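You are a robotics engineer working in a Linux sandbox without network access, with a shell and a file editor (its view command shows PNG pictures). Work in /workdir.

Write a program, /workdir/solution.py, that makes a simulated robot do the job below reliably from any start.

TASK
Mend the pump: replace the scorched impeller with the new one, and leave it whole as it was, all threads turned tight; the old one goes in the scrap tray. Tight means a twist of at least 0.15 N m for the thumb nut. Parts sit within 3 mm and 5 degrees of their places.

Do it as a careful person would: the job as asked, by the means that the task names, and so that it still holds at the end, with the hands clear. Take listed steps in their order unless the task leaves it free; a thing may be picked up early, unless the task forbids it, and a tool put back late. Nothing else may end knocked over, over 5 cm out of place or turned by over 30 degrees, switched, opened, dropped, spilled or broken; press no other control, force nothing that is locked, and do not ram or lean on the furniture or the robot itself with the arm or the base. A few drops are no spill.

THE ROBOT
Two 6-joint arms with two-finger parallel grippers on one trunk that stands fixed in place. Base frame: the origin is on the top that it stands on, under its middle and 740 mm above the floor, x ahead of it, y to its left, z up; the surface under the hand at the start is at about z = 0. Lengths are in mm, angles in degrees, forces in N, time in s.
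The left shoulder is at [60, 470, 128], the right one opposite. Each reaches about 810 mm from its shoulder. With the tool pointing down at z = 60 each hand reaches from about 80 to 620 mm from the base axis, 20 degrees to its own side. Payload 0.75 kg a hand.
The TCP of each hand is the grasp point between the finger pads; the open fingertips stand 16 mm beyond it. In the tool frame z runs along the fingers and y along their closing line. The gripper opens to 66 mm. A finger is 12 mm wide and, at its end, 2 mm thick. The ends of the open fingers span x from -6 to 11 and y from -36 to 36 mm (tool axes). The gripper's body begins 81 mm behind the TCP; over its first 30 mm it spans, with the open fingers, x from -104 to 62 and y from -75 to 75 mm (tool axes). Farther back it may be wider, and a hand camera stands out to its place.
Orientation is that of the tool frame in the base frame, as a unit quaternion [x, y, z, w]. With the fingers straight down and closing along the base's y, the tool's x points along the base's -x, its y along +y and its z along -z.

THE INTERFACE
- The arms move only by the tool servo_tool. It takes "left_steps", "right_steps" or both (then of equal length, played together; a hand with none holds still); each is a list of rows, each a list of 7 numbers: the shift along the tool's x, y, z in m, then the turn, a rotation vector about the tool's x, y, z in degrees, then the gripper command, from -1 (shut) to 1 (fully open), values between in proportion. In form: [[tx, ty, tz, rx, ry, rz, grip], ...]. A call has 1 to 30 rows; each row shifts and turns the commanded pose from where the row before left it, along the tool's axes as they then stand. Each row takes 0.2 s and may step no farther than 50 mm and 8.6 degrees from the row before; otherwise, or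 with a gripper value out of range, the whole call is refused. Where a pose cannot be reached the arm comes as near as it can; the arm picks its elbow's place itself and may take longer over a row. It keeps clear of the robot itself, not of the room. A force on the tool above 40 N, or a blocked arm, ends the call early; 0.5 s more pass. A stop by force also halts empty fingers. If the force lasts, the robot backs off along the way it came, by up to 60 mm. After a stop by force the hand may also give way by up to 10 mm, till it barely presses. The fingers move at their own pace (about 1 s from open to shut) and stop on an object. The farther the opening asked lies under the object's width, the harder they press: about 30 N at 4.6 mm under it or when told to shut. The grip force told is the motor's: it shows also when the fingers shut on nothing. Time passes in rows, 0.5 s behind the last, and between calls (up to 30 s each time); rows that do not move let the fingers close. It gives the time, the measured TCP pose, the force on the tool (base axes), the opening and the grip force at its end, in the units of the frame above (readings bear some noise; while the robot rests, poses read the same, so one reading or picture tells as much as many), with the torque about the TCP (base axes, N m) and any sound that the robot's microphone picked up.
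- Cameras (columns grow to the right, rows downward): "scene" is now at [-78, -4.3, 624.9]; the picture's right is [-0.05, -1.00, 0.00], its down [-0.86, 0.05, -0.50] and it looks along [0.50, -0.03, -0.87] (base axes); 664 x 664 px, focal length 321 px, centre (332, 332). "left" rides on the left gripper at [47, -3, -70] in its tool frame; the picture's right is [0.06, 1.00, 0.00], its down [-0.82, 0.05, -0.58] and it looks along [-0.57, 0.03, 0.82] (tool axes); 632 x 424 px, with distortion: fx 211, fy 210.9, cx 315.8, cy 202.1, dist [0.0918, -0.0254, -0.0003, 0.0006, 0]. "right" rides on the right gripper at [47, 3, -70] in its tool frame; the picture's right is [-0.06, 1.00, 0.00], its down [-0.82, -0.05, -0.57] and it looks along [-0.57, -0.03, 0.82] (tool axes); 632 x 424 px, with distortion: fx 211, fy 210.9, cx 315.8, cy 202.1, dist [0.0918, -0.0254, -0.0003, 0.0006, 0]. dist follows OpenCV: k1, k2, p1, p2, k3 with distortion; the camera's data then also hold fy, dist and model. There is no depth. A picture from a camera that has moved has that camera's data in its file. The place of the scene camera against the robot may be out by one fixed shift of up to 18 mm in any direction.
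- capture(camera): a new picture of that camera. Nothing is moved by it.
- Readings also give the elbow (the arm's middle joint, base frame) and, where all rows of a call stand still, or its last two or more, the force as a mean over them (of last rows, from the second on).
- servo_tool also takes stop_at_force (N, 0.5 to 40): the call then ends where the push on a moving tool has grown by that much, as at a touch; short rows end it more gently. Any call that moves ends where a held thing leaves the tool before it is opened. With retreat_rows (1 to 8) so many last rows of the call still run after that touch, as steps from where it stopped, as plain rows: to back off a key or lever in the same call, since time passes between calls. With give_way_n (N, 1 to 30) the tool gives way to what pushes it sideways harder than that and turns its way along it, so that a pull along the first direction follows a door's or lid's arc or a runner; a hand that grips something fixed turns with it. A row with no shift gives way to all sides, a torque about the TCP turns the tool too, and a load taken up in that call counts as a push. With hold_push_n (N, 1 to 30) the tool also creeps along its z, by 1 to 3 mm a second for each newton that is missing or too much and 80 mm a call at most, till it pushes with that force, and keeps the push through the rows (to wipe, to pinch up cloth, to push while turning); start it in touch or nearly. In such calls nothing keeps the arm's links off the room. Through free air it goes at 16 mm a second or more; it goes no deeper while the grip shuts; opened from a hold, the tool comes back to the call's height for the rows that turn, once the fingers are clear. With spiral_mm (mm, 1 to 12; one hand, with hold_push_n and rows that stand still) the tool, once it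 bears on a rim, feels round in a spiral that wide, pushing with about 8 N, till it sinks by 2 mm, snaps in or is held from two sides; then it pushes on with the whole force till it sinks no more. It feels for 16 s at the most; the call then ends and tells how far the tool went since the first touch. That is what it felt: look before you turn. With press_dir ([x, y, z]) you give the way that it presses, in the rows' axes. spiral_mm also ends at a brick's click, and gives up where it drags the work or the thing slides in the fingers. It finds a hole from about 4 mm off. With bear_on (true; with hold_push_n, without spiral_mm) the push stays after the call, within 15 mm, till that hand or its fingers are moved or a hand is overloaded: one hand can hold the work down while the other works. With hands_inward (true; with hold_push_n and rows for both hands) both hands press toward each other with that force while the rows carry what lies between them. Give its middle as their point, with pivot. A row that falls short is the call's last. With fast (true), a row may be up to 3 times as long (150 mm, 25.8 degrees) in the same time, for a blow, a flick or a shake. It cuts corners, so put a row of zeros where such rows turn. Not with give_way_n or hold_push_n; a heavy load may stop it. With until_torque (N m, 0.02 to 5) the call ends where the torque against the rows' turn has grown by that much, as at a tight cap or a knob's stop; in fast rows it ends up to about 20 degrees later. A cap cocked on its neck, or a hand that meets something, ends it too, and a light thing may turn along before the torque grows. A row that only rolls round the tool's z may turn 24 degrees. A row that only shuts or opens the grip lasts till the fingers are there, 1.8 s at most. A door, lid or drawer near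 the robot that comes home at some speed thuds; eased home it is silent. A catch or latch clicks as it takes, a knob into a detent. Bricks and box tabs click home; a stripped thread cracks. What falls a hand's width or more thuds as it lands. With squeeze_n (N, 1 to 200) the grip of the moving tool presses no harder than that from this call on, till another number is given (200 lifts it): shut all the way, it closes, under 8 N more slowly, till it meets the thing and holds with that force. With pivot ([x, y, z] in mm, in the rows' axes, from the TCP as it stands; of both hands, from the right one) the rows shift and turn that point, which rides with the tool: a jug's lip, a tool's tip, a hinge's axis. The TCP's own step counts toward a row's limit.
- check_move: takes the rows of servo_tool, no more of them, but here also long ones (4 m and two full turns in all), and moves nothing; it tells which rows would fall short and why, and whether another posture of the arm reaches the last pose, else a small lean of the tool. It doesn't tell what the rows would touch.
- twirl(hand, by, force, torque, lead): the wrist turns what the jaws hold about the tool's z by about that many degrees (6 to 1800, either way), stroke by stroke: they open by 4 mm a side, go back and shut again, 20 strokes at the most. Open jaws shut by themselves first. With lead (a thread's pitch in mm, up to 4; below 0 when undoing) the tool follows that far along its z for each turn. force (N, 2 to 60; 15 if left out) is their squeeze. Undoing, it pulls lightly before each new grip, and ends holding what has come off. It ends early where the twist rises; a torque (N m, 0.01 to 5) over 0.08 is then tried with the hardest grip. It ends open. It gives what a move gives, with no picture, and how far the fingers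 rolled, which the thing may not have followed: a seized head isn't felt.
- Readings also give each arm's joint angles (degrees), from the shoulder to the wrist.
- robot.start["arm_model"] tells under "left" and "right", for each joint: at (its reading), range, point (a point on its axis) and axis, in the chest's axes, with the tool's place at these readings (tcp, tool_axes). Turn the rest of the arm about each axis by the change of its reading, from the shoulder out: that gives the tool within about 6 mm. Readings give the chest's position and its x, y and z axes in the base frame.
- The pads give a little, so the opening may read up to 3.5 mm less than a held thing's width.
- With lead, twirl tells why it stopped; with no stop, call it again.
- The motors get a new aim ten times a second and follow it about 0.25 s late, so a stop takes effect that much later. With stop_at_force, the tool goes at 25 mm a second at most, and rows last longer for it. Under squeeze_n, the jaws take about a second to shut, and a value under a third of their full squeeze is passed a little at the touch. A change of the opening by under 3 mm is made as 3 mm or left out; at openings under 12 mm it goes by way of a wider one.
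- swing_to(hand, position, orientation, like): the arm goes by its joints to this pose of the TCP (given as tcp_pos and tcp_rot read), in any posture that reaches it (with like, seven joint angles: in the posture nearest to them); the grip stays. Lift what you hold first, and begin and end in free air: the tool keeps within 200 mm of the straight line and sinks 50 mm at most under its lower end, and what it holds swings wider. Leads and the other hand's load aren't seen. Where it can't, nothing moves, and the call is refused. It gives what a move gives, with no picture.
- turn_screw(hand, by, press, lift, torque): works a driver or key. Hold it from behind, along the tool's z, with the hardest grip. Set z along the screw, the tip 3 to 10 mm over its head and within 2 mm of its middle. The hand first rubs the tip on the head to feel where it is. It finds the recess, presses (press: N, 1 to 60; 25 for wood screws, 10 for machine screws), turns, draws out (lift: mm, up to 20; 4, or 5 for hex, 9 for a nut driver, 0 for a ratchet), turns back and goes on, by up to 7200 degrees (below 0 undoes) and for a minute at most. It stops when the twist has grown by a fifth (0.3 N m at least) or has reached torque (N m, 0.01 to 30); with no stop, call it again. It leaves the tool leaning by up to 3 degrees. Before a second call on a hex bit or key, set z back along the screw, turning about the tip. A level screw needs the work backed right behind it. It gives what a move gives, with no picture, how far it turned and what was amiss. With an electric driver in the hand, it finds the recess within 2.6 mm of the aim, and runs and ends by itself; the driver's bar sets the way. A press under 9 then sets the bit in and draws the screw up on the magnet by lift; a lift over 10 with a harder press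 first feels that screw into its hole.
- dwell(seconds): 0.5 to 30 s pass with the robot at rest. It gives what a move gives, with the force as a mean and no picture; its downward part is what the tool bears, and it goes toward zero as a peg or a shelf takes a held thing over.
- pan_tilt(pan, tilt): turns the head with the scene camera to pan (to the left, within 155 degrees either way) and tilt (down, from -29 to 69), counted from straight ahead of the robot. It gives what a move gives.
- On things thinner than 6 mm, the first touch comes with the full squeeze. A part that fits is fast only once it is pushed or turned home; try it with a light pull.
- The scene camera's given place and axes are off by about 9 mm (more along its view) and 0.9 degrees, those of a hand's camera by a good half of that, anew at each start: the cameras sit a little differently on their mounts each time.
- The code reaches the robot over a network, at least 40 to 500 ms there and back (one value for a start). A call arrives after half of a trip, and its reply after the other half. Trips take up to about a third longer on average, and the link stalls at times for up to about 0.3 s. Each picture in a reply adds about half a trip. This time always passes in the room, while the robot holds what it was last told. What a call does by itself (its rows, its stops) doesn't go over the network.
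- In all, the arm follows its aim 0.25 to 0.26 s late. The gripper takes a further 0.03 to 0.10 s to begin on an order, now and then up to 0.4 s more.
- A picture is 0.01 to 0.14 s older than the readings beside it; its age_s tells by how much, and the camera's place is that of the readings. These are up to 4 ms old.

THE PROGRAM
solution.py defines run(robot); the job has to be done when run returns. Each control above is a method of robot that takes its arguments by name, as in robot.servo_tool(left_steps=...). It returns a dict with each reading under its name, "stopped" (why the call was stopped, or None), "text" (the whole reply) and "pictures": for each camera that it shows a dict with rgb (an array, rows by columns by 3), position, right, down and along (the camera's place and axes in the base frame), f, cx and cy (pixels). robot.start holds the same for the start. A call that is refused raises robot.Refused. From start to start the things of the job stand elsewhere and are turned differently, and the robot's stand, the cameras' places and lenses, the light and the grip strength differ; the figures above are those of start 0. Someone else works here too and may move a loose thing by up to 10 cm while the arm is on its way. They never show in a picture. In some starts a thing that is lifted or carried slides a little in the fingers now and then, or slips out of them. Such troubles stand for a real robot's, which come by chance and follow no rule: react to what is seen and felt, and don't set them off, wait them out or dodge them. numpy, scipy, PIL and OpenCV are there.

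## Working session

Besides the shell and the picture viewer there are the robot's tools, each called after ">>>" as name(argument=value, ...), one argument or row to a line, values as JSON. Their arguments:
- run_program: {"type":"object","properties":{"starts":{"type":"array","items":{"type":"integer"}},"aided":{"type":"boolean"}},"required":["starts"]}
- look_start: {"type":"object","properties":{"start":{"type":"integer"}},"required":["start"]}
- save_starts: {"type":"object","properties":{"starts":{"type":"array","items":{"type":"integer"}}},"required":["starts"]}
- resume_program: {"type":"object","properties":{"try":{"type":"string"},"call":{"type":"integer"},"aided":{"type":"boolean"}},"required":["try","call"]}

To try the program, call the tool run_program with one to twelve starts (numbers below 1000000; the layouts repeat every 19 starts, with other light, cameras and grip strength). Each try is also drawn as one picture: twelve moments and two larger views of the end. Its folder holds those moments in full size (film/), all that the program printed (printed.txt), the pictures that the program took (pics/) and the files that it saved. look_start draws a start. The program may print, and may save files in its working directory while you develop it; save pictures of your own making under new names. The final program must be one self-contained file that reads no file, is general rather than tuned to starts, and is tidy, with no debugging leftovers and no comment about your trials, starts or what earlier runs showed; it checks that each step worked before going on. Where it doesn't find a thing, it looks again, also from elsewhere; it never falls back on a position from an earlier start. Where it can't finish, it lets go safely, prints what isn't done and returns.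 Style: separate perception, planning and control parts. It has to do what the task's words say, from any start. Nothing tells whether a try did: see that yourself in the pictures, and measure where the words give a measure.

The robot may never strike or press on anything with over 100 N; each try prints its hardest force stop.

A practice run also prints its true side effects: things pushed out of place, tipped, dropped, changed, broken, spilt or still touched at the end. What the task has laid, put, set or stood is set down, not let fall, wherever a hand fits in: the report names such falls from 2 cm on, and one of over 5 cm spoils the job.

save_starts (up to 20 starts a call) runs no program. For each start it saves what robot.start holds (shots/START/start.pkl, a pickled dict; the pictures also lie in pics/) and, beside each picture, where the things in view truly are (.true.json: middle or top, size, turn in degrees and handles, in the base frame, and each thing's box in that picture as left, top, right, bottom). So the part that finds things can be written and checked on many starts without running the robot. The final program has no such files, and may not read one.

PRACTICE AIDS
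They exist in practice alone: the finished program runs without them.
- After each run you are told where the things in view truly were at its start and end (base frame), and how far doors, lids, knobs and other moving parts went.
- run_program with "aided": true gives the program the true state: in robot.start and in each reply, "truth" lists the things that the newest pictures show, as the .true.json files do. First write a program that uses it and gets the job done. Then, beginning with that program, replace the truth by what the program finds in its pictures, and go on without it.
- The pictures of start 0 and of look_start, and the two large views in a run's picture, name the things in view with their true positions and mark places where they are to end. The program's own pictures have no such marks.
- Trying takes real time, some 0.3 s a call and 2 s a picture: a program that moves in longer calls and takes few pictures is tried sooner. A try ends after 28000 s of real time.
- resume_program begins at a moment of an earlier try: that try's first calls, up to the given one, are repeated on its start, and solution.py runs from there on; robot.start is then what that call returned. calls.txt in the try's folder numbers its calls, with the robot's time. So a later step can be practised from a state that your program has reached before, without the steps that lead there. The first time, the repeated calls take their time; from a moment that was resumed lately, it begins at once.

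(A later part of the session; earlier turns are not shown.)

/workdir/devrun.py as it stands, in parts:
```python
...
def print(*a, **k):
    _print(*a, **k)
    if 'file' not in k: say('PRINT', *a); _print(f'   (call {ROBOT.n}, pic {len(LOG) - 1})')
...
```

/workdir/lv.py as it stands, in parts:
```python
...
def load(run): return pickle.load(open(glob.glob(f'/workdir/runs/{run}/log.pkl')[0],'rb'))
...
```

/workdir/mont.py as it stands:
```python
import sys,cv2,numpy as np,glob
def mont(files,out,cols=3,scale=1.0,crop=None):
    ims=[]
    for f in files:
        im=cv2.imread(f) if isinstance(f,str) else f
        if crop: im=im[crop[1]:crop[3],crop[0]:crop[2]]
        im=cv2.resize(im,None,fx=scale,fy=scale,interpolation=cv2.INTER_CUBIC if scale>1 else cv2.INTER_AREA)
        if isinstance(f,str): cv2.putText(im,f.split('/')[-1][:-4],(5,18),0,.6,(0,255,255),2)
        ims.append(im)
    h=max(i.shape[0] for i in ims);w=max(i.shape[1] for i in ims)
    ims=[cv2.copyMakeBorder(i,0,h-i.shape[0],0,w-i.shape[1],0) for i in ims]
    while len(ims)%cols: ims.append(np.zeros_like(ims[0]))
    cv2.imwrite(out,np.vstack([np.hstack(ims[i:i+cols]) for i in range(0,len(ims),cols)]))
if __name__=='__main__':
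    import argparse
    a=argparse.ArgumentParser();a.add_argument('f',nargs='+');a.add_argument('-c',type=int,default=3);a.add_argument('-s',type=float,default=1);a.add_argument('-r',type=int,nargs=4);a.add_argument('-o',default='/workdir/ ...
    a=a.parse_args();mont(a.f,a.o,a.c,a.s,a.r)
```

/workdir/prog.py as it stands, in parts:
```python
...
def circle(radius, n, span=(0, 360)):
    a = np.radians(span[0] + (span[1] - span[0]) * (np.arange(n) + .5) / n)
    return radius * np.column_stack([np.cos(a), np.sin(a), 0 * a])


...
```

```bash
cd /workdir && sed -n 380,700p src/6_job.py; cat devrun.py xinj.py cfg.py cfg_f.py cfg_r.py mk.sh
```

```text
    def draw_off(self, hand, thing, limit):
        """Pulls the gripped thing up, with limit N at most, till it is clear of the studs.

        A pull that nears the motor's weight is ended with a tug, so that the motor stays behind.
        If the thing holds fast it is let go on its seat. Gives whether it came off.
        """
        start, seat = hand.pose, thing.seat
        for _ in range(50):
            way, pull = offset(start, hand.pose), -hand.force[2]
            if not hand.load and way[2] > 4 and pull < SNAG:
                self.carry(hand, thing, start)
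            if pull > (SNAG if hand.load else limit) or not hand.load and way[2] > 9:
                break
            if seat[2, 3] + way[2] > STUD_TOP + 5:
                self.see_load(hand)
                return True
            if hand.load:
                hand.push([*(giving_way(hand.force) - .4 * way[:2]), 4])
            else:
                hand.push([*-.4 * way[:2], 2.5 if pull < HEAVY else 20])
        hand.move(start, step=3, free=False)
        hand.release(thing.part.opening)
        thing.seat = seat
        return False

    def recover(self):
        """After a mishap: frees the fingers and rises."""
        for hand in self.hands:
            if hand.parked:
                continue
            if not hand.load:
                hand.release(min(max(hand.gap + 10, hand.gap_order), hand.OPEN))
            for lift in (45, 25):
                if hand.reaches(raised(hand.pose, lift)):
                    hand.move(raised(hand.pose, lift), step=4, free=False)
                    break


class Repair(Bench):
    """The steps of the repair. Each starts from the world as it is, so that it can be repeated."""

    worker = None

    def steps(self):
        world = self.world
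        return [('find the pump', self.begin),
                *((f'take off nut {i + 1}', self.take_off_nut, nut) for i, nut in enumerate(world.nuts)),
                ('take off the housing', self.take_off_housing),
                ('put the scorched impeller in the tray', self.scrap_old_impeller),
                ('fit the new impeller', self.fit_new_impeller),
                ('put the housing back', self.fit_housing),
                *((f'tighten nut {i + 1}', self.fit_nut, nut, NUT_SEATS[i]) for i, nut in enumerate(world.nuts)),
                ('check the pump', self.inspect)]

    def attempt(self, step, *arguments, tries=6):
        for remaining in reversed(range(tries)):
            try:
                return step(*arguments)
            except Mishap as mishap:
                if not remaining:
                    raise
                print(f'{mishap}; trying again')
                if isinstance(mishap, Slip):
                    mishap.thing.pose = self.world.landing(mishap.thing)
                try:
                    self.recover()
                    if isinstance(mishap, PumpLost):
                        self.relocate_pump()
                except Mishap as second:
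                    print(second)

    def begin(self):
        self.worker = self.survey()

    def hands_for(self, *poses):
        """The hands that can work at these poses, the one that does so most easily first."""
        poses = [raised(T, TIP + 50) for T in poses]
        hands = sorted(self.hands, key=lambda hand: -ease(hand, poses))
        return [hand for hand in hands if ease(hand, poses) > 8]

    def put_aside(self, thing):
        self.park(self.fetch(thing, [self.worker]), [self.worker])

    # ---- nuts

    def nut_grip(self, hand, seat, way):
        """The grip at the start of a stroke (way: 1 tightens, -1 undoes), in the nut's frame."""
        middle = max((0, 180), key=lambda yaw: hand.spare(self.world.pump @ seat @ tool_at(NUT.hold, yaw))[5])
        return tool_at(NUT.hold, middle + way * STROKE / 2)

    def watch_nut(self, hand, nut):
        """Measures the nut's height over its seat."""
        view = self.see_pump(hand, unsure=nut)
        fit = track_part(view, NUT, self.world.pose_of(nut), (.5, 5, 1, 1))
        if not fit.holds(.5):
            raise Mishap('the nut is not seen on its stud')
        nut.seat = raised(nut.seat, (inv(self.world.pump) @ fit.pose)[2, 3] - nut.seat[2, 3])
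        return nut.seat[2, 3] - NUT_SEATS[0][2, 3]

    def reach_nut(self, hand, nut, grip):
        self.reach_on_pump(hand, nut, grip)
        self.close_in(hand, nut, grip, lambda: self.watch_nut(hand, nut))

    def stay_over(self, hand, nut, grip):
        height = self.watch_nut(hand, nut)
        goal = self.world.pose_of(nut) @ grip
        if abs(offset(hand.pose, goal)[5]) > 5:
            hand.move(goal)
        if not within(offset(hand.pose, goal), (1.3, 1.8, 2, 5)):
            hand.settle(goal, (.8, 1.2, 1.2, 2))
            hand.relax()
        return height

    @staticmethod
    def stroke(way, rate=24):
        """The rows of one stroke on a nut and those of the way back with open fingers."""
        ahead = [(0, 0)] + [(way * rate, 0)] * (STROKE // rate) + [(0, 0)]
        back = [(0, NUT.opening)] + [(-way * 24, NUT.opening)] * (STROKE // 24) + [(0, NUT.opening)]
        return ahead, back

    def take_off_nut(self, nut):
        """Undoes the nut till it rises no more, lifts it off and parks it."""
        hand = self.worker
        if nut.seat is not None:
            grip = self.nut_grip(hand, nut.seat, -1)
            self.reach_nut(hand, nut, grip)
            heights = []
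            for _ in range(30):
                hand.roll(2 * sum(self.stroke(-1), []))
                heights.append(self.stay_over(hand, nut, grip))
                if len(heights) > 2 and heights[-1] < heights[-3] + .3:
                    hand.settle(self.world.pose_of(nut) @ grip, FINE)
                    self.shut_on(hand, nut)
                    if self.draw_off(hand, nut, SNAG):
                        break
                    heights.clear()
            else:
                raise Trouble('a nut does not come off')
        self.put_aside(nut)

    def fit_nut(self, nut, seat):
        hand = self.worker
        grip = self.nut_grip(hand, seat, 1)
        if nut.seat is None:
            self.fetch(nut, [hand])
            hand.hold = hand.hold @ at(yaw=yaw_of(inv(hand.hold) @ inv(grip)))
            self.insert(hand, seat, depth=THREAD_LENGTH + 2, force=3)
            hand.load, nut.seat = None, raised(seat, THREAD_LENGTH)
            hand.roll(sum(self.stroke(1), []))
            hand.relax()
        else:
            self.reach_nut(hand, nut, grip)
        friction = []
        for _ in range(45):
            height = self.stay_over(hand, nut, grip)
            if height > 2:
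                hand.roll(2 * sum(self.stroke(1), []))
                continue
            ahead, back = self.stroke(1, rate=8)
            if hand.roll(ahead, until_torque=.15):
                friction.append(hand.twist)
                hand.roll(back)
                continue
            tight = self.tighten(hand, TIGHT + np.clip(np.median(friction or [0]), .04, .1))
            hand.release(NUT.opening)
            if tight:
                break
        else:
            raise Trouble('a nut does not run down its thread')
        if self.watch_nut(hand, nut) > 1.5:
            raise Trouble('a nut binds over its seat')
        hand.move(raised(hand.pose, hover_lift(NUT)), step=5)

    @staticmethod
    def tighten(hand, twist):
        for _ in range(12):
            hand.roll([(3, 0)])
            if hand.twist > twist:
                return True
        return False

    # ---- housing

    def take_off_housing(self):
        housing = self.world.housing
        if housing.seat is not None:
            self.take_from_pump(self.worker, housing, HEAVY)
        self.put_aside(housing)

    def take_from_pump(self, hand, thing, limit):
        grip = plan_grip(hand, self.world, thing)
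        if grip is None:
            raise Trouble(f'the {thing.part.name} is out of reach')
        self.reach_on_pump(hand, thing, grip)
        self.close_in(hand, thing, grip, lambda: self.see_pump(hand))
        self.shut_on(hand, thing)
        if not self.draw_off(hand, thing, limit):
            raise Mishap(f'the {thing.part.name} does not come off')

    def fit_housing(self):
        hand, housing = self.worker, self.world.housing
        if housing.seat is not None:
            self.take_from_pump(hand, housing, HEAVY)
        self.insert(self.fetch(housing, [hand]), HOUSING_SEAT, depth=2, force=7.5)
        self.leave_on_pump(hand, HOUSING_SEAT)
        self.check_seat(hand, housing)

    @staticmethod
    def leave_on_pump(hand, seat):
        thing = hand.load
        hand.release(thing.part.opening)
        thing.seat = seat
        hand.move(raised(hand.pose, hover_lift(thing.part)), step=3)

    def check_seat(self, hand, thing):
        view, pose = self.see_pump(hand, unsure=thing), self.world.pose_of(thing)
        fit = track_part(view, thing.part, pose, (2, 3, 3, 3))
        if not fit.holds(.5) or not within(offset(fit.pose, pose), (2, 2.2, 3.5, 4.5)):
            raise Mishap(f'the {thing.part.name} does not sit on its seat')

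    # ---- impellers

    def scrap_old_impeller(self):
        world, old, tray = self.world, self.world.old, self.world.tray
        if tray.pose is None:
            self.search(tray)
        if old.seat is not None:
            at_pump = self.hands_for(world.pose_of(old))
            hand = next((h for h in at_pump if h in self.hands_for(tray.pose)), self.worker)
            self.take_from_pump(hand, old, 2 * HEAVY)
        elif old.pose is not None:
            self.search(old)
        for _ in range(5):
            if world.in_tray(old):
                return
            hand = self.fetch(old, self.hands_for(tray.pose))
            floor = raised(upright(tray.pose), TRAY_FLOOR)
            place = plan_put(hand, world, turns_of(floor, 90), world.blocks(old, tray))
            if place is None:
                raise Trouble('the tray is out of reach')
            self.travel(hand, raised(place, 45) @ inv(hand.hold))
            if not self.see_tray(hand):
                self.search(tray)
            elif apart(tray.pose, place) < 20:
                self.set_down(hand, shifted(place, tray.pose[:3, 3] + [0, 0, TRAY_FLOOR] - place[:3, 3]))
        raise Mishap('the scorched impeller is not in the tray')

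    def see_tray(self, hand):
        view, tray = self.see_load(hand), self.world.tray
        fit = track_part(view, TRAY, upright(tray.pose), (15, 4, .5, 6), leeway=40)
        if fit.holds(.5, 15) and colour_share(view, TRAY, fit.pose) > .5:
            tray.pose = upright(fit.pose)
            return True
        return False

    def fit_new_impeller(self):
        world, new = self.world, self.world.new
        if new.seat is not None:
            self.take_from_pump(self.worker, new, 2 * HEAVY)
        hand = self.fetch(new, self.hands_for(world.pump @ IMPELLER_SEAT))
        place = plan_put(hand, world, turns_of(world.pump @ IMPELLER_SEAT, 90), [])
        if place is None:
            raise Trouble('the shaft is out of reach')
        seat = inv(world.pump) @ place
        hand.heard = ''
        self.insert(hand, seat, depth=5)
        self.leave_on_pump(hand, seat)
        self.press_home(hand, new)
        self.check_seat(hand, new)

    def inspect(self):
        """Tries every nut once more, and sees to it that the scorched impeller still lies in the tray."""
        hand = self.worker
        for nut, seat in zip(self.world.nuts, NUT_SEATS):
            self.reach_nut(hand, nut, self.nut_grip(hand, seat, 1))
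            self.shut_on(hand, nut)
            tight = self.tighten(hand, TIGHT + .03)
            hand.release(NUT.opening)
            hand.move(raised(hand.pose, hover_lift(NUT)), step=5)
            if not tight:
                self.fit_nut(nut, seat)
        self.scrap_old_impeller()

    def leave(self):
        """Puts down whatever is still held, right below the hand if need be, and takes the hands clear."""
        for hand in self.hands:
            with contextlib.suppress(Trouble):
                if hand.load:
                    self.park(hand, [hand])
            try:
                if hand.load:
                    self.lower(hand, MAT_Z - 25)
                    hand.release(hand.load.part.opening)
                if not hand.parked:
                    self.recover()
                    self.rest(hand)
            except Trouble as trouble:
                print(f'The {hand.side} hand is not clear: {trouble}.')


def run(robot):
    repair = Repair(robot)
    steps = repair.steps()
    try:
        while steps:
            repair.attempt(*steps[0][1:])
            steps.pop(0)
        print('The pump is mended.')
    except Trouble as trouble:
        print(f'Giving up: {trouble}. Not done: {"; ".join(step[0] for step in steps)}.')
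    repair.leave()


# ---------------------------------------------------------------- dev harness
import pickle, glob, sys, time, traceback
np.set_printoptions(precision=2, suppress=True, linewidth=200)
LOG, CALLS = [], []
TRACE = open('trace.txt', 'w')
class Rec:
    def __init__(s, robot): s._r = robot; s.n = 0; s.t = 0; s.start = robot.start; s.Refused = robot.Refused; s.truth = None
    def __getattr__(s, name):
        if name.startswith('_'): raise AttributeError(name)
        def f(**k):
            r = getattr(s._r, name)(**k); s.n += 1; s.t = r.get('t', s.t)
            CALLS.append((s.n, name, k, {a: b for a, b in r.items() if a not in ('pictures', 'truth')}))
            if name == 'capture':
                p = dict(r['pictures'][k['camera']]); p['rgb'] = cv2.imencode('.png', p['rgb'])[1]
                LOG.append(dict(n=s.n, cam=k['camera'], pic=p, truth=r.get('truth'), fits=[], where=where()))
                s.truth = r.get('truth')
            extra = [l for l in r['text'].split('\n') if l and not l.startswith(('left', 'right', 'chest', 'head', 't:'))]
            if name == 'servo_tool' and (extra or r['stopped']): say('REPLY', r['stopped'], extra)
            return r
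        return f
ROBOT = None
def where():
    return '>'.join(f.name for f in traceback.extract_stack() if f.filename == where.__code__.co_filename and f.name not in ('where', 'f', 'run', 'attempt', 'w', '<lambda>', 'look', 'devmain'))
def say(*a): print(f'[{ROBOT.n} t{ROBOT.t:.0f} p{len(LOG) - 1}]', *a, file=TRACE, flush=True)
def six(T): return np.r_[T[:3, 3], np.degrees(rotvec(T[:3, :3]))]
def spy(owner, name, before=None, after=None):
    g = owner[name] if isinstance(owner, dict) else getattr(owner, name)
    static = not isinstance(owner, dict) and isinstance(owner.__dict__.get(name), staticmethod)
    def w(*a, **k):
        b = before(*a, **k) if before else None
        r = g(*a, **k)
        if after: after(r, b, *a, **k)
        return r
    if isinstance(owner, dict): owner[name] = w
    else: setattr(owner, name, staticmethod(w) if static else w)
def logfit(kind, view, fit, name, ref=None, shape=None):
    if LOG and fit.pose is not None:
        LOG[-1]['fits'].append(dict(kind=kind, name=name, cam=view.pose.copy(), pose=fit.pose, ref=ref, share=fit.share, count=fit.count, pix=outline(view, shape, fit.pose)[1].astype(np.float32)))
    say('   ', kind, name, round(fit.share, 2), fit.count, '' if fit.pose is None else offset(ref, fit.pose) if ref is not None else six(fit.pose))
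G = globals()
spy(G, 'track_pump', after=lambda r, b, v, s, p, leeway=0: logfit('pump', v, r, leeway, p, s))
spy(G, 'track_part', after=lambda r, b, v, part, p, *a, **k: logfit('track', v, r, part.name, p, part.shape))
spy(G, 'find_part', after=lambda r, b, v, part, p: logfit('find', v, r, part.name, None, part.shape))
spy(G, 'find_pump', after=lambda r, b, v, s, *a: logfit('findpump', v, r, '', None, s))
spy(G, 'colour_share', after=lambda r, b, *a: say('    colour', round(r, 2)))
spy(G, 'find_fingers', after=lambda r, b, *a: say('fingers', round(r.share, 2), six(r.pose)))
spy(G, 'plan_parking', after=lambda r, b, *a: say('parking', None if r is None else r[:3, 3]))
def hs(h): return f'{h.side[0]} tip {apply(h.pose, [0, 0, TIP])} F{h.force} gap {h.gap}'
def lookafter(v, b, h, **k): LOG[-1].update(pose=h.pose, mount=h.mount, gap=h.gap, hold=h.hold if h.load else None, q=h.q)
spy(Hand, 'look', after=lookafter)
spy(Hand, 'settle', before=lambda h, *a, **k: ROBOT.n, after=lambda r, b, h, T, *a, **k: say('  settle', ROBOT.n - b, offset(T, h.pose), h.force))
spy(Hand, 'follow', after=lambda r, b, h, P, *a, **k: say('  follow', len(P), hs(h), 'err', offset(P[-1], h.pose)[:3], 'j', np.degrees(h.q).round()))
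spy(Hand, 'push', after=lambda r, b, h, d, t=(0, 0, 0): say("  push", np.array(d), np.array(t), hs(h)))
spy(Hand, 'roll', after=lambda r, b, h, s, **k: say('  roll', len(s), s[-1], r, 'twist', h.twist, hs(h)))
spy(Repair, 'watch_nut', after=lambda r, b, *a: say('  nut height', round(r, 2)))
def load_err(s, h):
    T = [t for t in ROBOT.truth or [] if 'centre' in t]; m = [t for t in T if t['name'] == 'pump motor']; c = [t for t in T if h.load.part.name in t['name']]
    if not m or not c: return ''
    est = apply(inv(s.world.pump) @ h.load_pose, [-6.2, 0, 28.1] if h.load.part is HOUSING else [0, 0, h.load.part.height / 2])
    true = [apply(inv(at(*m[0]['centre'][:2], 0, m[0]['yaw'] + 90)), t['centre']) + [.7, 0, 0] for t in c]
    return 'err ' + str(min((est - t for t in true), key=np.linalg.norm).round(1))
spy(Bench, 'see_pump', after=lambda r, b, s, h, *a, **k: h.load and say('  load', (inv(s.world.pump) @ h.load_pose)[:3, 3], 'tilt', round(tilt_of(h.load_pose), 1), load_err(s, h)))
for n in ('engage', 'search', 'pick_up', 'park', 'set_down', 'insert', 'press_home', 'close_in', 'draw_off', 'recover', 'leave_on_pump', 'rest'):
    spy(Repair if n in Repair.__dict__ else Bench, n, before=lambda *a, n=n, **k: say(n.upper()))
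_print = print
def print(*a, **k):
    _print(*a, **k)
    if 'file' not in k: say('PRINT', *a); _print(f'   (call {ROBOT.n}, pic {len(LOG) - 1})')
CONST = {k: v for k, v in G.items() if isinstance(v, Part)}
def freeze(v, memo):
    if isinstance(v, Rec): return ('@robot',)
    if isinstance(v, Part): return ('@const', [k for k in CONST if CONST[k] is v][0])
    if isinstance(v, list): return [freeze(x, memo) for x in v]
    if type(v).__name__ in ('Repair', 'World', 'Thing', 'Hand', 'Arm'):
        if id(v) in memo: return ('@ref', id(v))
        memo.add(id(v)); return ('@obj', type(v).__name__, id(v), {k: freeze(x, memo) for k, x in v.__dict__.items()})
    return v
def thaw(v, memo):
    if isinstance(v, list): return [thaw(x, memo) for x in v]
    if isinstance(v, tuple) and v and isinstance(v[0], str):
        if v[0] == '@robot': return ROBOT
        if v[0] == '@const': return CONST[v[1]]
        if v[0] == '@ref': return memo[v[1]]
        if v[0] == '@obj':
            o = memo[v[2]] = object.__new__(G[v[1]]); o.__dict__.update({k: thaw(x, memo) for k, x in v[3].items()}); return o
    return v
def truth_line():
    return '; '.join(f"{t['name'][-9:]} {t['centre']} y{t['yaw']} t{t['tilt']}" for t in ROBOT.truth or [] if 'centre' in t and t['name'] not in ('pump leaflet', 'pump job board'))
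def run(robot):
    global ROBOT
    ROBOT = Rec(robot); first = 0; t0 = time.time()
    if RESUME:
        first = RESUME[1]; ROBOT.n, state = pickle.load(open(glob.glob(f'/workdir/runs/{RESUME[0]}*/cp{first}.pkl')[0], 'rb')); repair = thaw(state, {})
    else: repair = Repair(ROBOT)
    try:
        for i, step in enumerate(repair.steps()[:LAST]):
            if i < first: continue
            pickle.dump((ROBOT.n, freeze(repair, set())), open(f'cp{i}.pkl', 'wb'))
            say('=====', i, step[0], truth_line()); _print(i, step[0], 'call', ROBOT.n, end=' | ')
            repair.attempt(*step[1:], tries=TRIES)
        pickle.dump((ROBOT.n, freeze(repair, set())), open(f'cp{i + 1}.pkl', 'wb'))
        print('DONE', ROBOT.t, round(time.time() - t0))
    except Trouble as e:
        print('GIVING UP', e); say(traceback.format_exc())
    finally:
        pickle.dump(LOG, open('log.pkl', 'wb')); pickle.dump(CALLS, open('calls.pkl', 'wb'))
    if LEAVE: repair.leave()
# ---- fault injection: each process takes the next job of the list
import os
def take_ticket():
    for i in range(100):
        try: os.close(os.open(f'/workdir/inj/{i}', os.O_CREAT | os.O_EXCL)); return i
        except FileExistsError: pass
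STEP = [0]
_attempt = Repair.attempt
def attempt(self, step, *a, **k):
    STEP[0] = [i for i, s in enumerate(self.steps()) if s[1] == step and (len(s) < 3 or s[2] is a[0])][0]
    if FAULT[0] is None: FAULT[0] = list(FAULTS[take_ticket() % len(FAULTS)]); _print('FAULT', FAULT[0])
    for f in list(FAULT[0]):
        if f[0] == 'belief' and f[1] == STEP[0]:
            FAULT[0].remove(f); w = self.world; say('INJECT', f)
            if f[2] == 'pump': w.pump = shifted(w.pump, [*f[3], 0])
            else: t = w.nuts[int(f[2])] if f[2] in '012' else getattr(w, f[2]); t.pose = shifted(t.pose, [*f[3], 0])
    return _attempt(self, step, *a, **k)
Repair.attempt = attempt
FAULT = [None]
_travel = Bench.travel
def travel(self, hand, goal, *ignored):
    for f in FAULT[0] or []:
        if f[0] == 'drop' and f[1] == STEP[0] and hand.load:
            FAULT[0].remove(f); way = plan_way(hand, goal, self.world.blocks(hand.load, *ignored))
            hand.follow(way[:max(1, int(len(way) * f[2]))]); say('INJECT', f, hand.load_pose[:3, 3])
            load, hand.load = hand.load, None; hand.grip(load.part.gap + 5); hand.load = load; hand.grip(0)
    return _travel(self, hand, goal, *ignored)
Bench.travel = travel
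RESUME, LAST, TRIES, LEAVE = None, 99, 6, True
FAULTS = [[('drop', 1, .6)], [('drop', 4, .7)], [('drop', 5, .5)], [('drop', 6, .5)], [('drop', 7, .5)], [('drop', 8, .6)], [('drop', 10, .8)],
          [('belief', 5, 'tray', (60, -70)), ('belief', 6, 'new', (70, 60))], [('belief', 7, 'housing', (-60, 70)), ('belief', 8, '0', (-20, 90))],
          [('belief', 2, 'pump', (50, -70))], [], []]
RESUME, LAST, TRIES, LEAVE = ('026_start64', 6), 7, 2, False
#!/bin/bash
# mk.sh [extra files]: prog.py is the bare program, solution.py the program plus extras
cat /workdir/src/[1-9]_*.py > /workdir/prog.py
cat /workdir/prog.py "$@" > /workdir/solution.py
```

```bash
cd /workdir && cat t32.py t33.py t22.py; ls runs | tail -30
```

```text
import glob, sys, lv, pickle, numpy as np
from prog import *
np.set_printoptions(precision=2, suppress=True, linewidth=200)
items = []
for d in sorted(glob.glob('runs/02[2-6]*')):
    try: L = lv.load(d[5:])
    except Exception as e: continue
    for i, l in enumerate(L):
        f = [f for f in l['fits'] if f['kind'] == 'find' and f['name'] == 'thumb nut']
        if not f or 'pose' not in l: continue
        f = f[0]; c = apply(f['pose'], [0, 0, 7])
        t = [t for t in l['truth'] or [] if 'nut' in t['name'] and 'centre' in t and np.hypot(*(np.array(t['centre']) - c)[:2]) < 25]
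        if t: items.append((d[5:], i, l, f, t[0]['tilt']))
pickle.dump(items, open('nuts.pkl', 'wb'))
import collections; print(collections.Counter(round(it[4] / 15) * 15 for it in items))
print([(it[0], it[1], it[4]) for it in items if it[4] > 20])
import sys, lv, pickle, numpy as np
from prog import *
np.set_printoptions(precision=2, suppress=True, linewidth=200)
face = Shape(); face.ring([0, 0, 14], 7, 32)
flip = at(z=18.3) @ pitched(180)
R = {0: [], 180: []}
for run, i, l, f, tilt in pickle.load(open('nuts.pkl', 'rb')):
    if tilt == 90: continue
    v = lv.getview(l)
    if l['hold'] is not None: continue
    T = f['pose']
    if tilt_of(T) > 90: T = T @ inv(flip)
    up = fit_edges([(v, NUT.shape)], NUT.stood(T), NUT.centre, (10, 10, 1, 15), (5, 3, 2, 1.5))
    _, px, n = outline(v, face, up.pose)
    if len(px) < 5: continue
    scale = v.focal[0] / v.depth(T[:3, 3])
    level = np.median(v.sample(px[None])[0].sum(1))
    row = []
    for reach in (1.5, 2):
        s = edges_near(v, px, n, reach * scale, floor=0)[1][:, 0]
        row += [np.median(s), np.percentile(s, 75), 100 * np.median(s) / level, 100 * np.percentile(s, 75) / level]
    R[180 if tilt > 90 else 0].append(row + [level, tilt_of(l['pose']), int(run[9:]), i])
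A, B = np.array(R[0]), np.array(R[180])
print('upright', np.percentile(A, [0, 50, 90, 98, 100], axis=0)); print(A[np.argsort(-A[:, 7])[:8]]); print('inverted'); print(B)
# offline find_part on all logged spot pictures
import lv,glob,os,sys,numpy as np,prog as P,time
np.set_printoptions(precision=2,suppress=True,linewidth=200)
PARTS={p.name:p for p in (P.NUT,P.HOUSING,P.NEW_IMPELLER,P.OLD_IMPELLER,P.TRAY)}
for d in sorted(sum((glob.glob('runs/'+a) for a in sys.argv[1:]),[])):
    run=os.path.basename(d);L=lv.load(run);n=0;t0=time.time()
    for i,l in enumerate(L):
        fs=[f for f in l['fits'] if f['kind']=='find']
        if not fs or l['cam']=='scene': continue
        part=PARTS[fs[0]['name']];v=lv.getview(l)
        if l['hold'] is not None: continue
        ts=[t for t in l['truth'] if t['name'].endswith(part.name) and 'centre' in t and t['centre'][2]<80]
        for t in ts:
            c=np.array(t['centre'],float)
            if not v.shows(v.project(c)[None],25)[0] or v.depth(c)>200: continue
            pl=[T for T in P.colour_places(v,part) if P.apart(T,P.at(*c))<35]
            if not pl: print(run,i,part.name,'no colour place',c,round(v.depth(c)));continue
            f=P.find_part(v,part,min(pl,key=lambda T:P.apart(T,P.at(*c))));n+=1
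            if not f.holds(.6) or abs(P.tilt_of(f.pose)-t['tilt'])>7 or t['tilt']>35:
                print(run,i,part.name,'share %.2f %d'%(f.share,f.count),'tilt %.0f'%P.tilt_of(f.pose),'axis',f.pose[:3,2],'true',t['tilt'],P.apply(f.pose,[0,0,part.height/2])-c,'depth',round(v.depth(c)),'col %.2f'%P.colour_share(v,part,f.pose),flush=True)
    print(run,n,'finds',round(time.time()-t0),'s',flush=True)
023_start39
023_start40
023_start41
023_start43
023_start44
023_start45
023_start46
023_start49
023_start50
023_start51
023_start53
023_start54
024_start53
025_start46
026_start55
026_start56
026_start57
026_start58
026_start59
026_start60
026_start61
026_start62
026_start63
026_start64
026_start65
026_start66
027_start64
028_start64
029_start64
030_start64
```

```bash
cd /workdir && grep -n "find thumb\|PRINT\|=====\|colour" runs/026_start62/trace.txt | cut -c1-170 | tail -50; cat lv.py | head -40
```

```text
1:[0 t0 p-1] ===== 0 find the pump 
15:[11 t20 p4] ===== 1 take off nut 1 p housing [273.0, 20.0, 113.0] y-90.0 t0;  impeller [246.0, 152.0, 20.0] y-61.0 t0; thumb nut [327.0, 20.0, 118.0] y-90.0 t0; thumb 
114:[95 t190 p24]     find thumb nut 0.72 50 [427.34  58.44   7.98 -21.22  24.94 100.09]
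115:[95 t190 p24]     colour 0.59
116:[95 t190 p24] ===== 2 take off nut 2 p housing [273.0, 20.0, 113.0] y-90.0 t0;  impeller [246.0, 152.0, 20.0] y-61.0 t0; thumb nut [426.0, 57.0, 18.0] y102.0 t0; thum
211:[162 t341 p43]     find thumb nut 0.75 52 [252.07 238.79   7.69 -14.55  23.56  32.69]
212:[162 t341 p43]     colour 0.49
213:[162 t341 p43] ===== 3 take off nut 3 p housing [273.0, 20.0, 113.0] y-90.0 t0;  impeller [246.0, 152.0, 20.0] y-61.0 t0; thumb nut [426.0, 57.0, 18.0] y102.0 t0; thu
310:[249 t516 p62]     find thumb nut 0.68 49 [446.84 124.45  12.    -0.02   0.05  31.02]
311:[249 t516 p62]     colour 0.84
312:[249 t516 p62] ===== 4 take off the housing p housing [273.0, 20.0, 113.0] y-90.0 t0;  impeller [246.0, 152.0, 20.0] y-61.0 t0; thumb nut [426.0, 57.0, 18.0] y102.0 t
356:[287 t569 p68]     colour 0.91
357:[287 t569 p68] ===== 5 put the scorched impeller in the tray p housing [370.0, 205.0, 39.0] y-61.0 t0;  impeller [246.0, 152.0, 20.0] y-61.0 t0; thumb nut [426.0, 57.
393:[331 t632 p77]     colour 0.81
406:[342 t646 p78]     colour 0.8
407:[342 t646 p78] ===== 6 fit the new impeller p housing [370.0, 205.0, 39.0] y-61.0 t0;  impeller [246.0, 152.0, 20.0] y-61.0 t0; thumb nut [426.0, 57.0, 18.0] y102.0 t
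416:[346 t658 p79]     colour 1.0
422:[348 t662 p80]     colour 1.0
583:[484 t811 p96] PRINT the new impeller does not snap on; trying again
739:[600 t932 p113] PRINT the new impeller does not snap on; trying again
852:[682 t1022 p126] ===== 7 put the housing back p housing [371.0, 204.0, 39.0] y-61.0 t0;  impeller [278.0, 18.0, 99.0] y4.0 t0; thumb nut [427.0, 56.0, 18.0] y102.0 t0
860:[685 t1028 p127]     colour 0.76
865:[687 t1033 p128]     colour 0.91
988:[758 t1109 p159] ===== 8 tighten nut 1 p housing [273.0, 17.0, 113.0] y-91.0 t0;  impeller [278.0, 18.0, 99.0] y4.0 t0; thumb nut [427.0, 56.0, 18.0] y102.0 t0; thumb
995:[761 t1115 p160]     find thumb nut 0.14 9 [427.23 176.    21.61  99.45  43.53 -99.24]
1004:[765 t1127 p162]     find thumb nut 0.79 57 [427.85  67.3   11.88   0.01   0.02 106.85]
1005:[765 t1127 p162]     colour 0.85
1009:[767 t1132 p163]     find thumb nut 0.77 53 [423.1   60.87   9.01 -11.81  25.25  18.19]
1010:[767 t1132 p163]     colour 0.44
1015:[769 t1136 p164]     find thumb nut 0.9 70 [431.28  64.14  16.39  -0.14   0.12  45.35]
1016:[769 t1136 p164]     colour 0.57
1020:[771 t1140 p165]     find thumb nut 0.72 51 [423.57  58.58  16.57 -24.73  40.77  45.37]
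1021:[771 t1140 p165]     colour 0.41
1026:[773 t1145 p166]     find thumb nut 0.9 69 [430.57  64.23  15.58  -0.14   0.13  55.12]
1027:[773 t1145 p166]     colour 0.44
1031:[775 t1148 p167]     find thumb nut 0.8 55 [422.18  61.45   9.63  -8.48  25.62  16.85]
1032:[775 t1148 p167]     colour 0.46
1033:[775 t1148 p167] PRINT GIVING UP the thumb nut is out of reach
import pickle,sys,glob,cv2,numpy as np,argparse
from mont import mont
def load(run): return pickle.load(open(glob.glob(f'/workdir/runs/{run}/log.pkl')[0],'rb'))
def pic(l):
    p=dict(l['pic']);p['rgb']=cv2.imdecode(p['rgb'],1);return p
def getview(l):
    import prog
    v=prog.View(pic(l))
    if 'pose' in l: v.pose=l['pose']@l['mount'];v.hide_fingers(l['pose'],l['gap'])
    return v
def show(items,cols=3,scale=1,crop=None,fits=True):
    ims=[]
    for name,l in items:
        im=pic(l)['rgb'][:,:,::-1].copy();o=np.zeros(2)
        if crop: im=im[crop[1]:crop[3],crop[0]:crop[2]];o=np.array(crop[:2])
        im=cv2.resize(im,None,fx=scale,fy=scale,interpolation=cv2.INTER_CUBIC if scale>1 else cv2.INTER_AREA)
        txt=''
        for f,col in zip(l['fits'][-3:] if fits else [],[(0,0,255),(255,0,255),(0,255,255)]):
            for p in f['pix']:
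                q=(p-o+.5)*scale-.5;cv2.circle(im,(int(q[0]*16),int(q[1]*16)),14,col,-1,cv2.LINE_AA,4)
            txt+=f" {f['share']:.2f}"
        cv2.putText(im,f"{name} {l['where'][-40:]}{txt}",(3,14),0,.45,(0,255,255),1);ims.append(im)
    mont(ims,'/workdir/v/a.png',cols)
if __name__=='__main__':
    a=argparse.ArgumentParser();a.add_argument('i',nargs='+');a.add_argument('-c',type=int,default=3);a.add_argument('-s',type=float,default=1);a.add_argument('-r',type=int,nargs=4);a.add_argument('-n',action='store_true')
    a=a.parse_args();items=[]
    for x in a.i:
        if '_' in x: L=load(x);run=x
        else: items.append((run[-3:]+':'+x,L[int(x)]))
    show(items,a.c,a.s,a.r,not a.n)
```

```bash
cd /workdir && cat > t34.py <<'E'
import sys, lv, pickle, numpy as np, cv2
from prog import *
from mont import mont
ims=[]
for run, idx in (('026_start62',(24,43,62,162,163,164,165,166)),):
    L=lv.load(run)
    for i in idx:
        l=L[i]; f=[f for f in l['fits'] if f['kind']=='find'][0]
        c=f['pix'].mean(0).astype(int); im=lv.pic(l)['rgb'][:,:,::-1]
        x0,y0=max(c[0]-45,0),max(c[1]-45,0)
        a=cv2.resize(im[y0:y0+90,x0:x0+90],None,fx=4,fy=4,interpolation=cv2.INTER_CUBIC); b=a.copy()
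        for p in f['pix']: cv2.circle(b,tuple(((p-[x0,y0]+.5)*4).astype(int).tolist()),2,(0,0,255),-1)
        ims+= [a,b]
mont(ims,'v/a.png',4)
E
python t34.py
```

```text
(no output)
```

View /workdir/v/a.png

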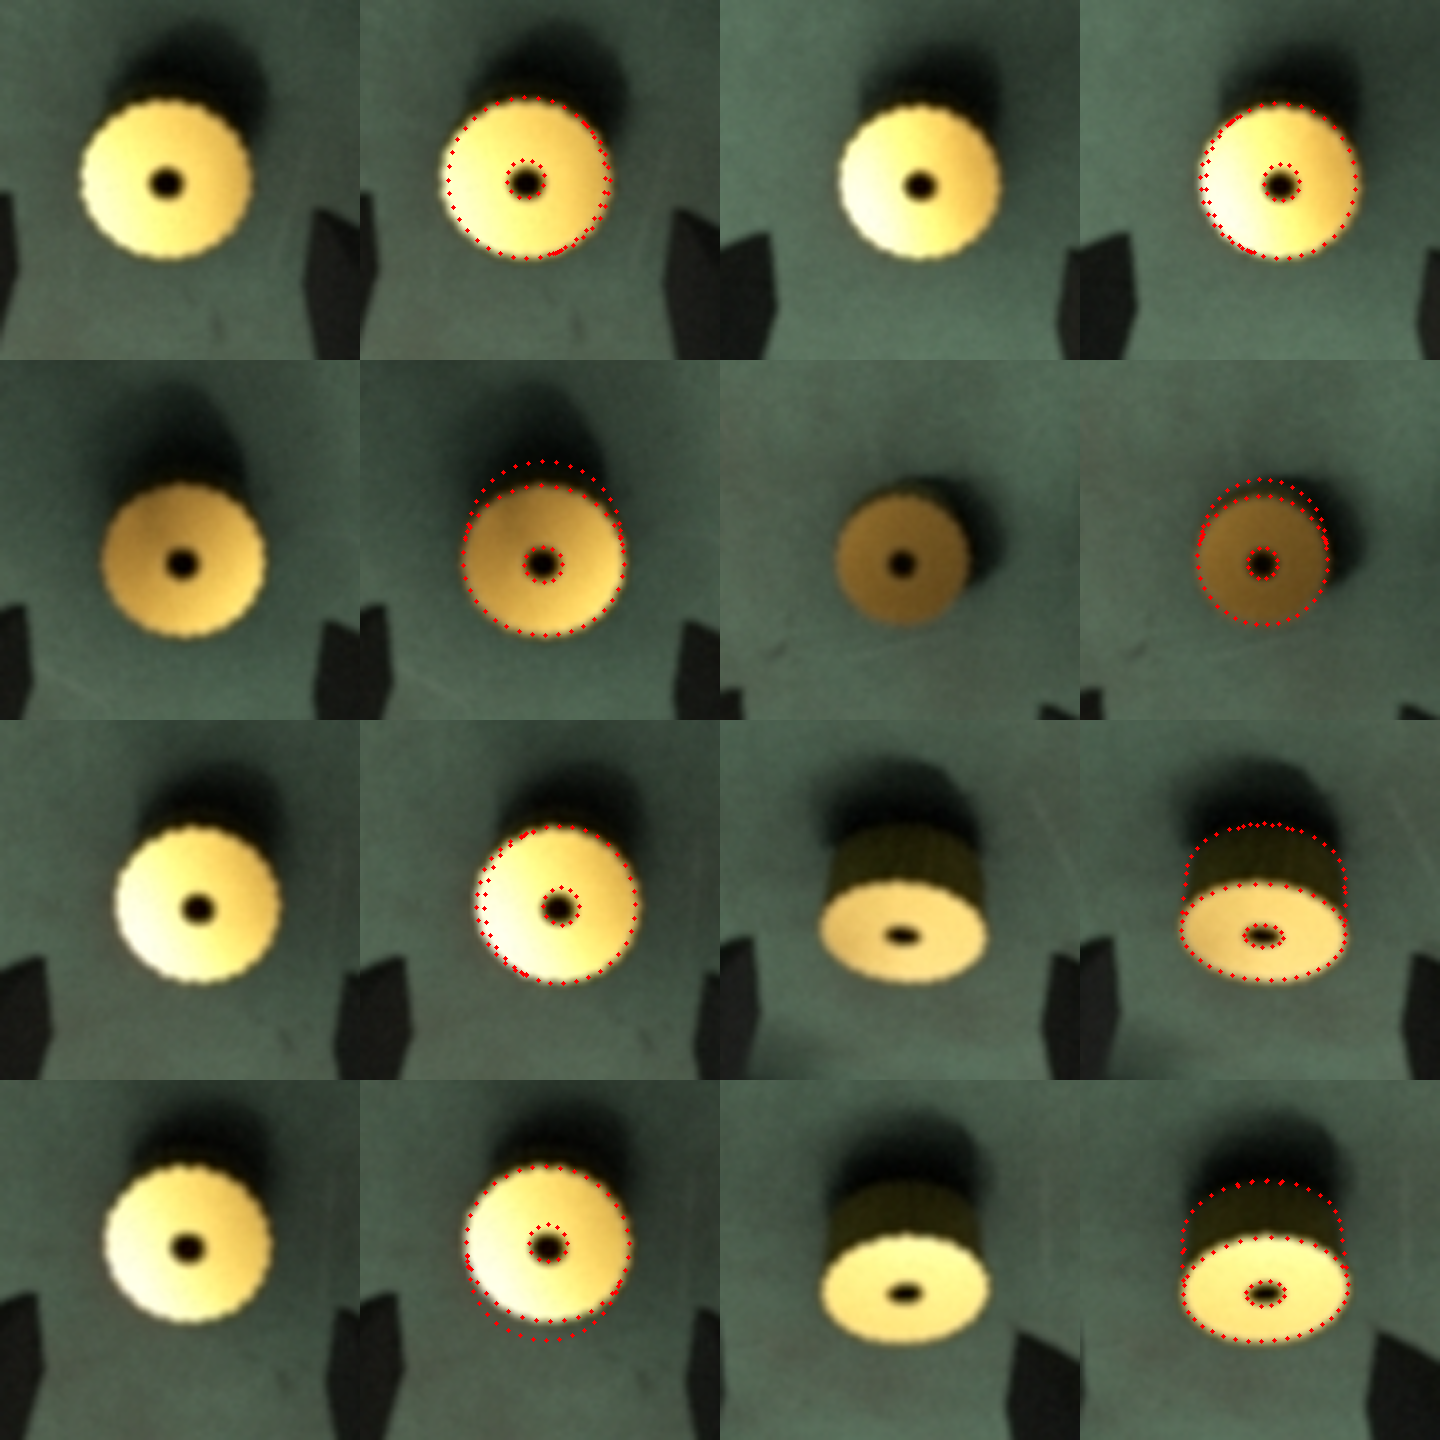

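```bash
cd /workdir && python - <<'E'
import glob,pickle,collections,lv
C=collections.defaultdict(list)
for d in sorted(glob.glob('runs/0[12]*')):
    try: L=lv.load(d[5:])
    except Exception: continue
    for i,l in enumerate(L):
        if l.get('hold') is not None: continue
        for t in l.get('truth') or []:
            if 'nut' in t['name'] and 'centre' in t and t['centre'][2]<40 and t['tilt']>8: C[d[5:],round(t['tilt']/5)*5].append(i)
for k,v in C.items(): print(k,v[0],v[-1],len(v))
E
```

```text
Traceback (most recent call last):
  File "<stdin>", line 7, in <module>
AttributeError: 'numpy.ndarray' object has no attribute 'get'
```

```bash
cd /workdir && python - <<'E'
import glob,pickle,collections,lv
C=collections.defaultdict(list)
for d in sorted(glob.glob('runs/0[12]*')):
    try: L=lv.load(d[5:])
    except Exception: continue
    for i,l in enumerate(L):
        if not isinstance(l,dict) or l.get('hold') is not None: continue
        for t in l.get('truth') or []:
            if 'nut' in t['name'] and 'centre' in t and t['centre'][2]<40 and t['tilt']>8: C[d[5:],round(t['tilt']/5)*5].append(i)
for k,v in C.items(): print(k,v[0],v[-1],len(v))
E
```

```text
('022_start34', 90) 61 83 23
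('023_start40', 180) 223 250 28
('023_start41', 90) 197 200 4
('026_start59', 180) 134 150 17
('026_start60', 90) 188 270 83
('026_start61', 180) 143 148 6
```

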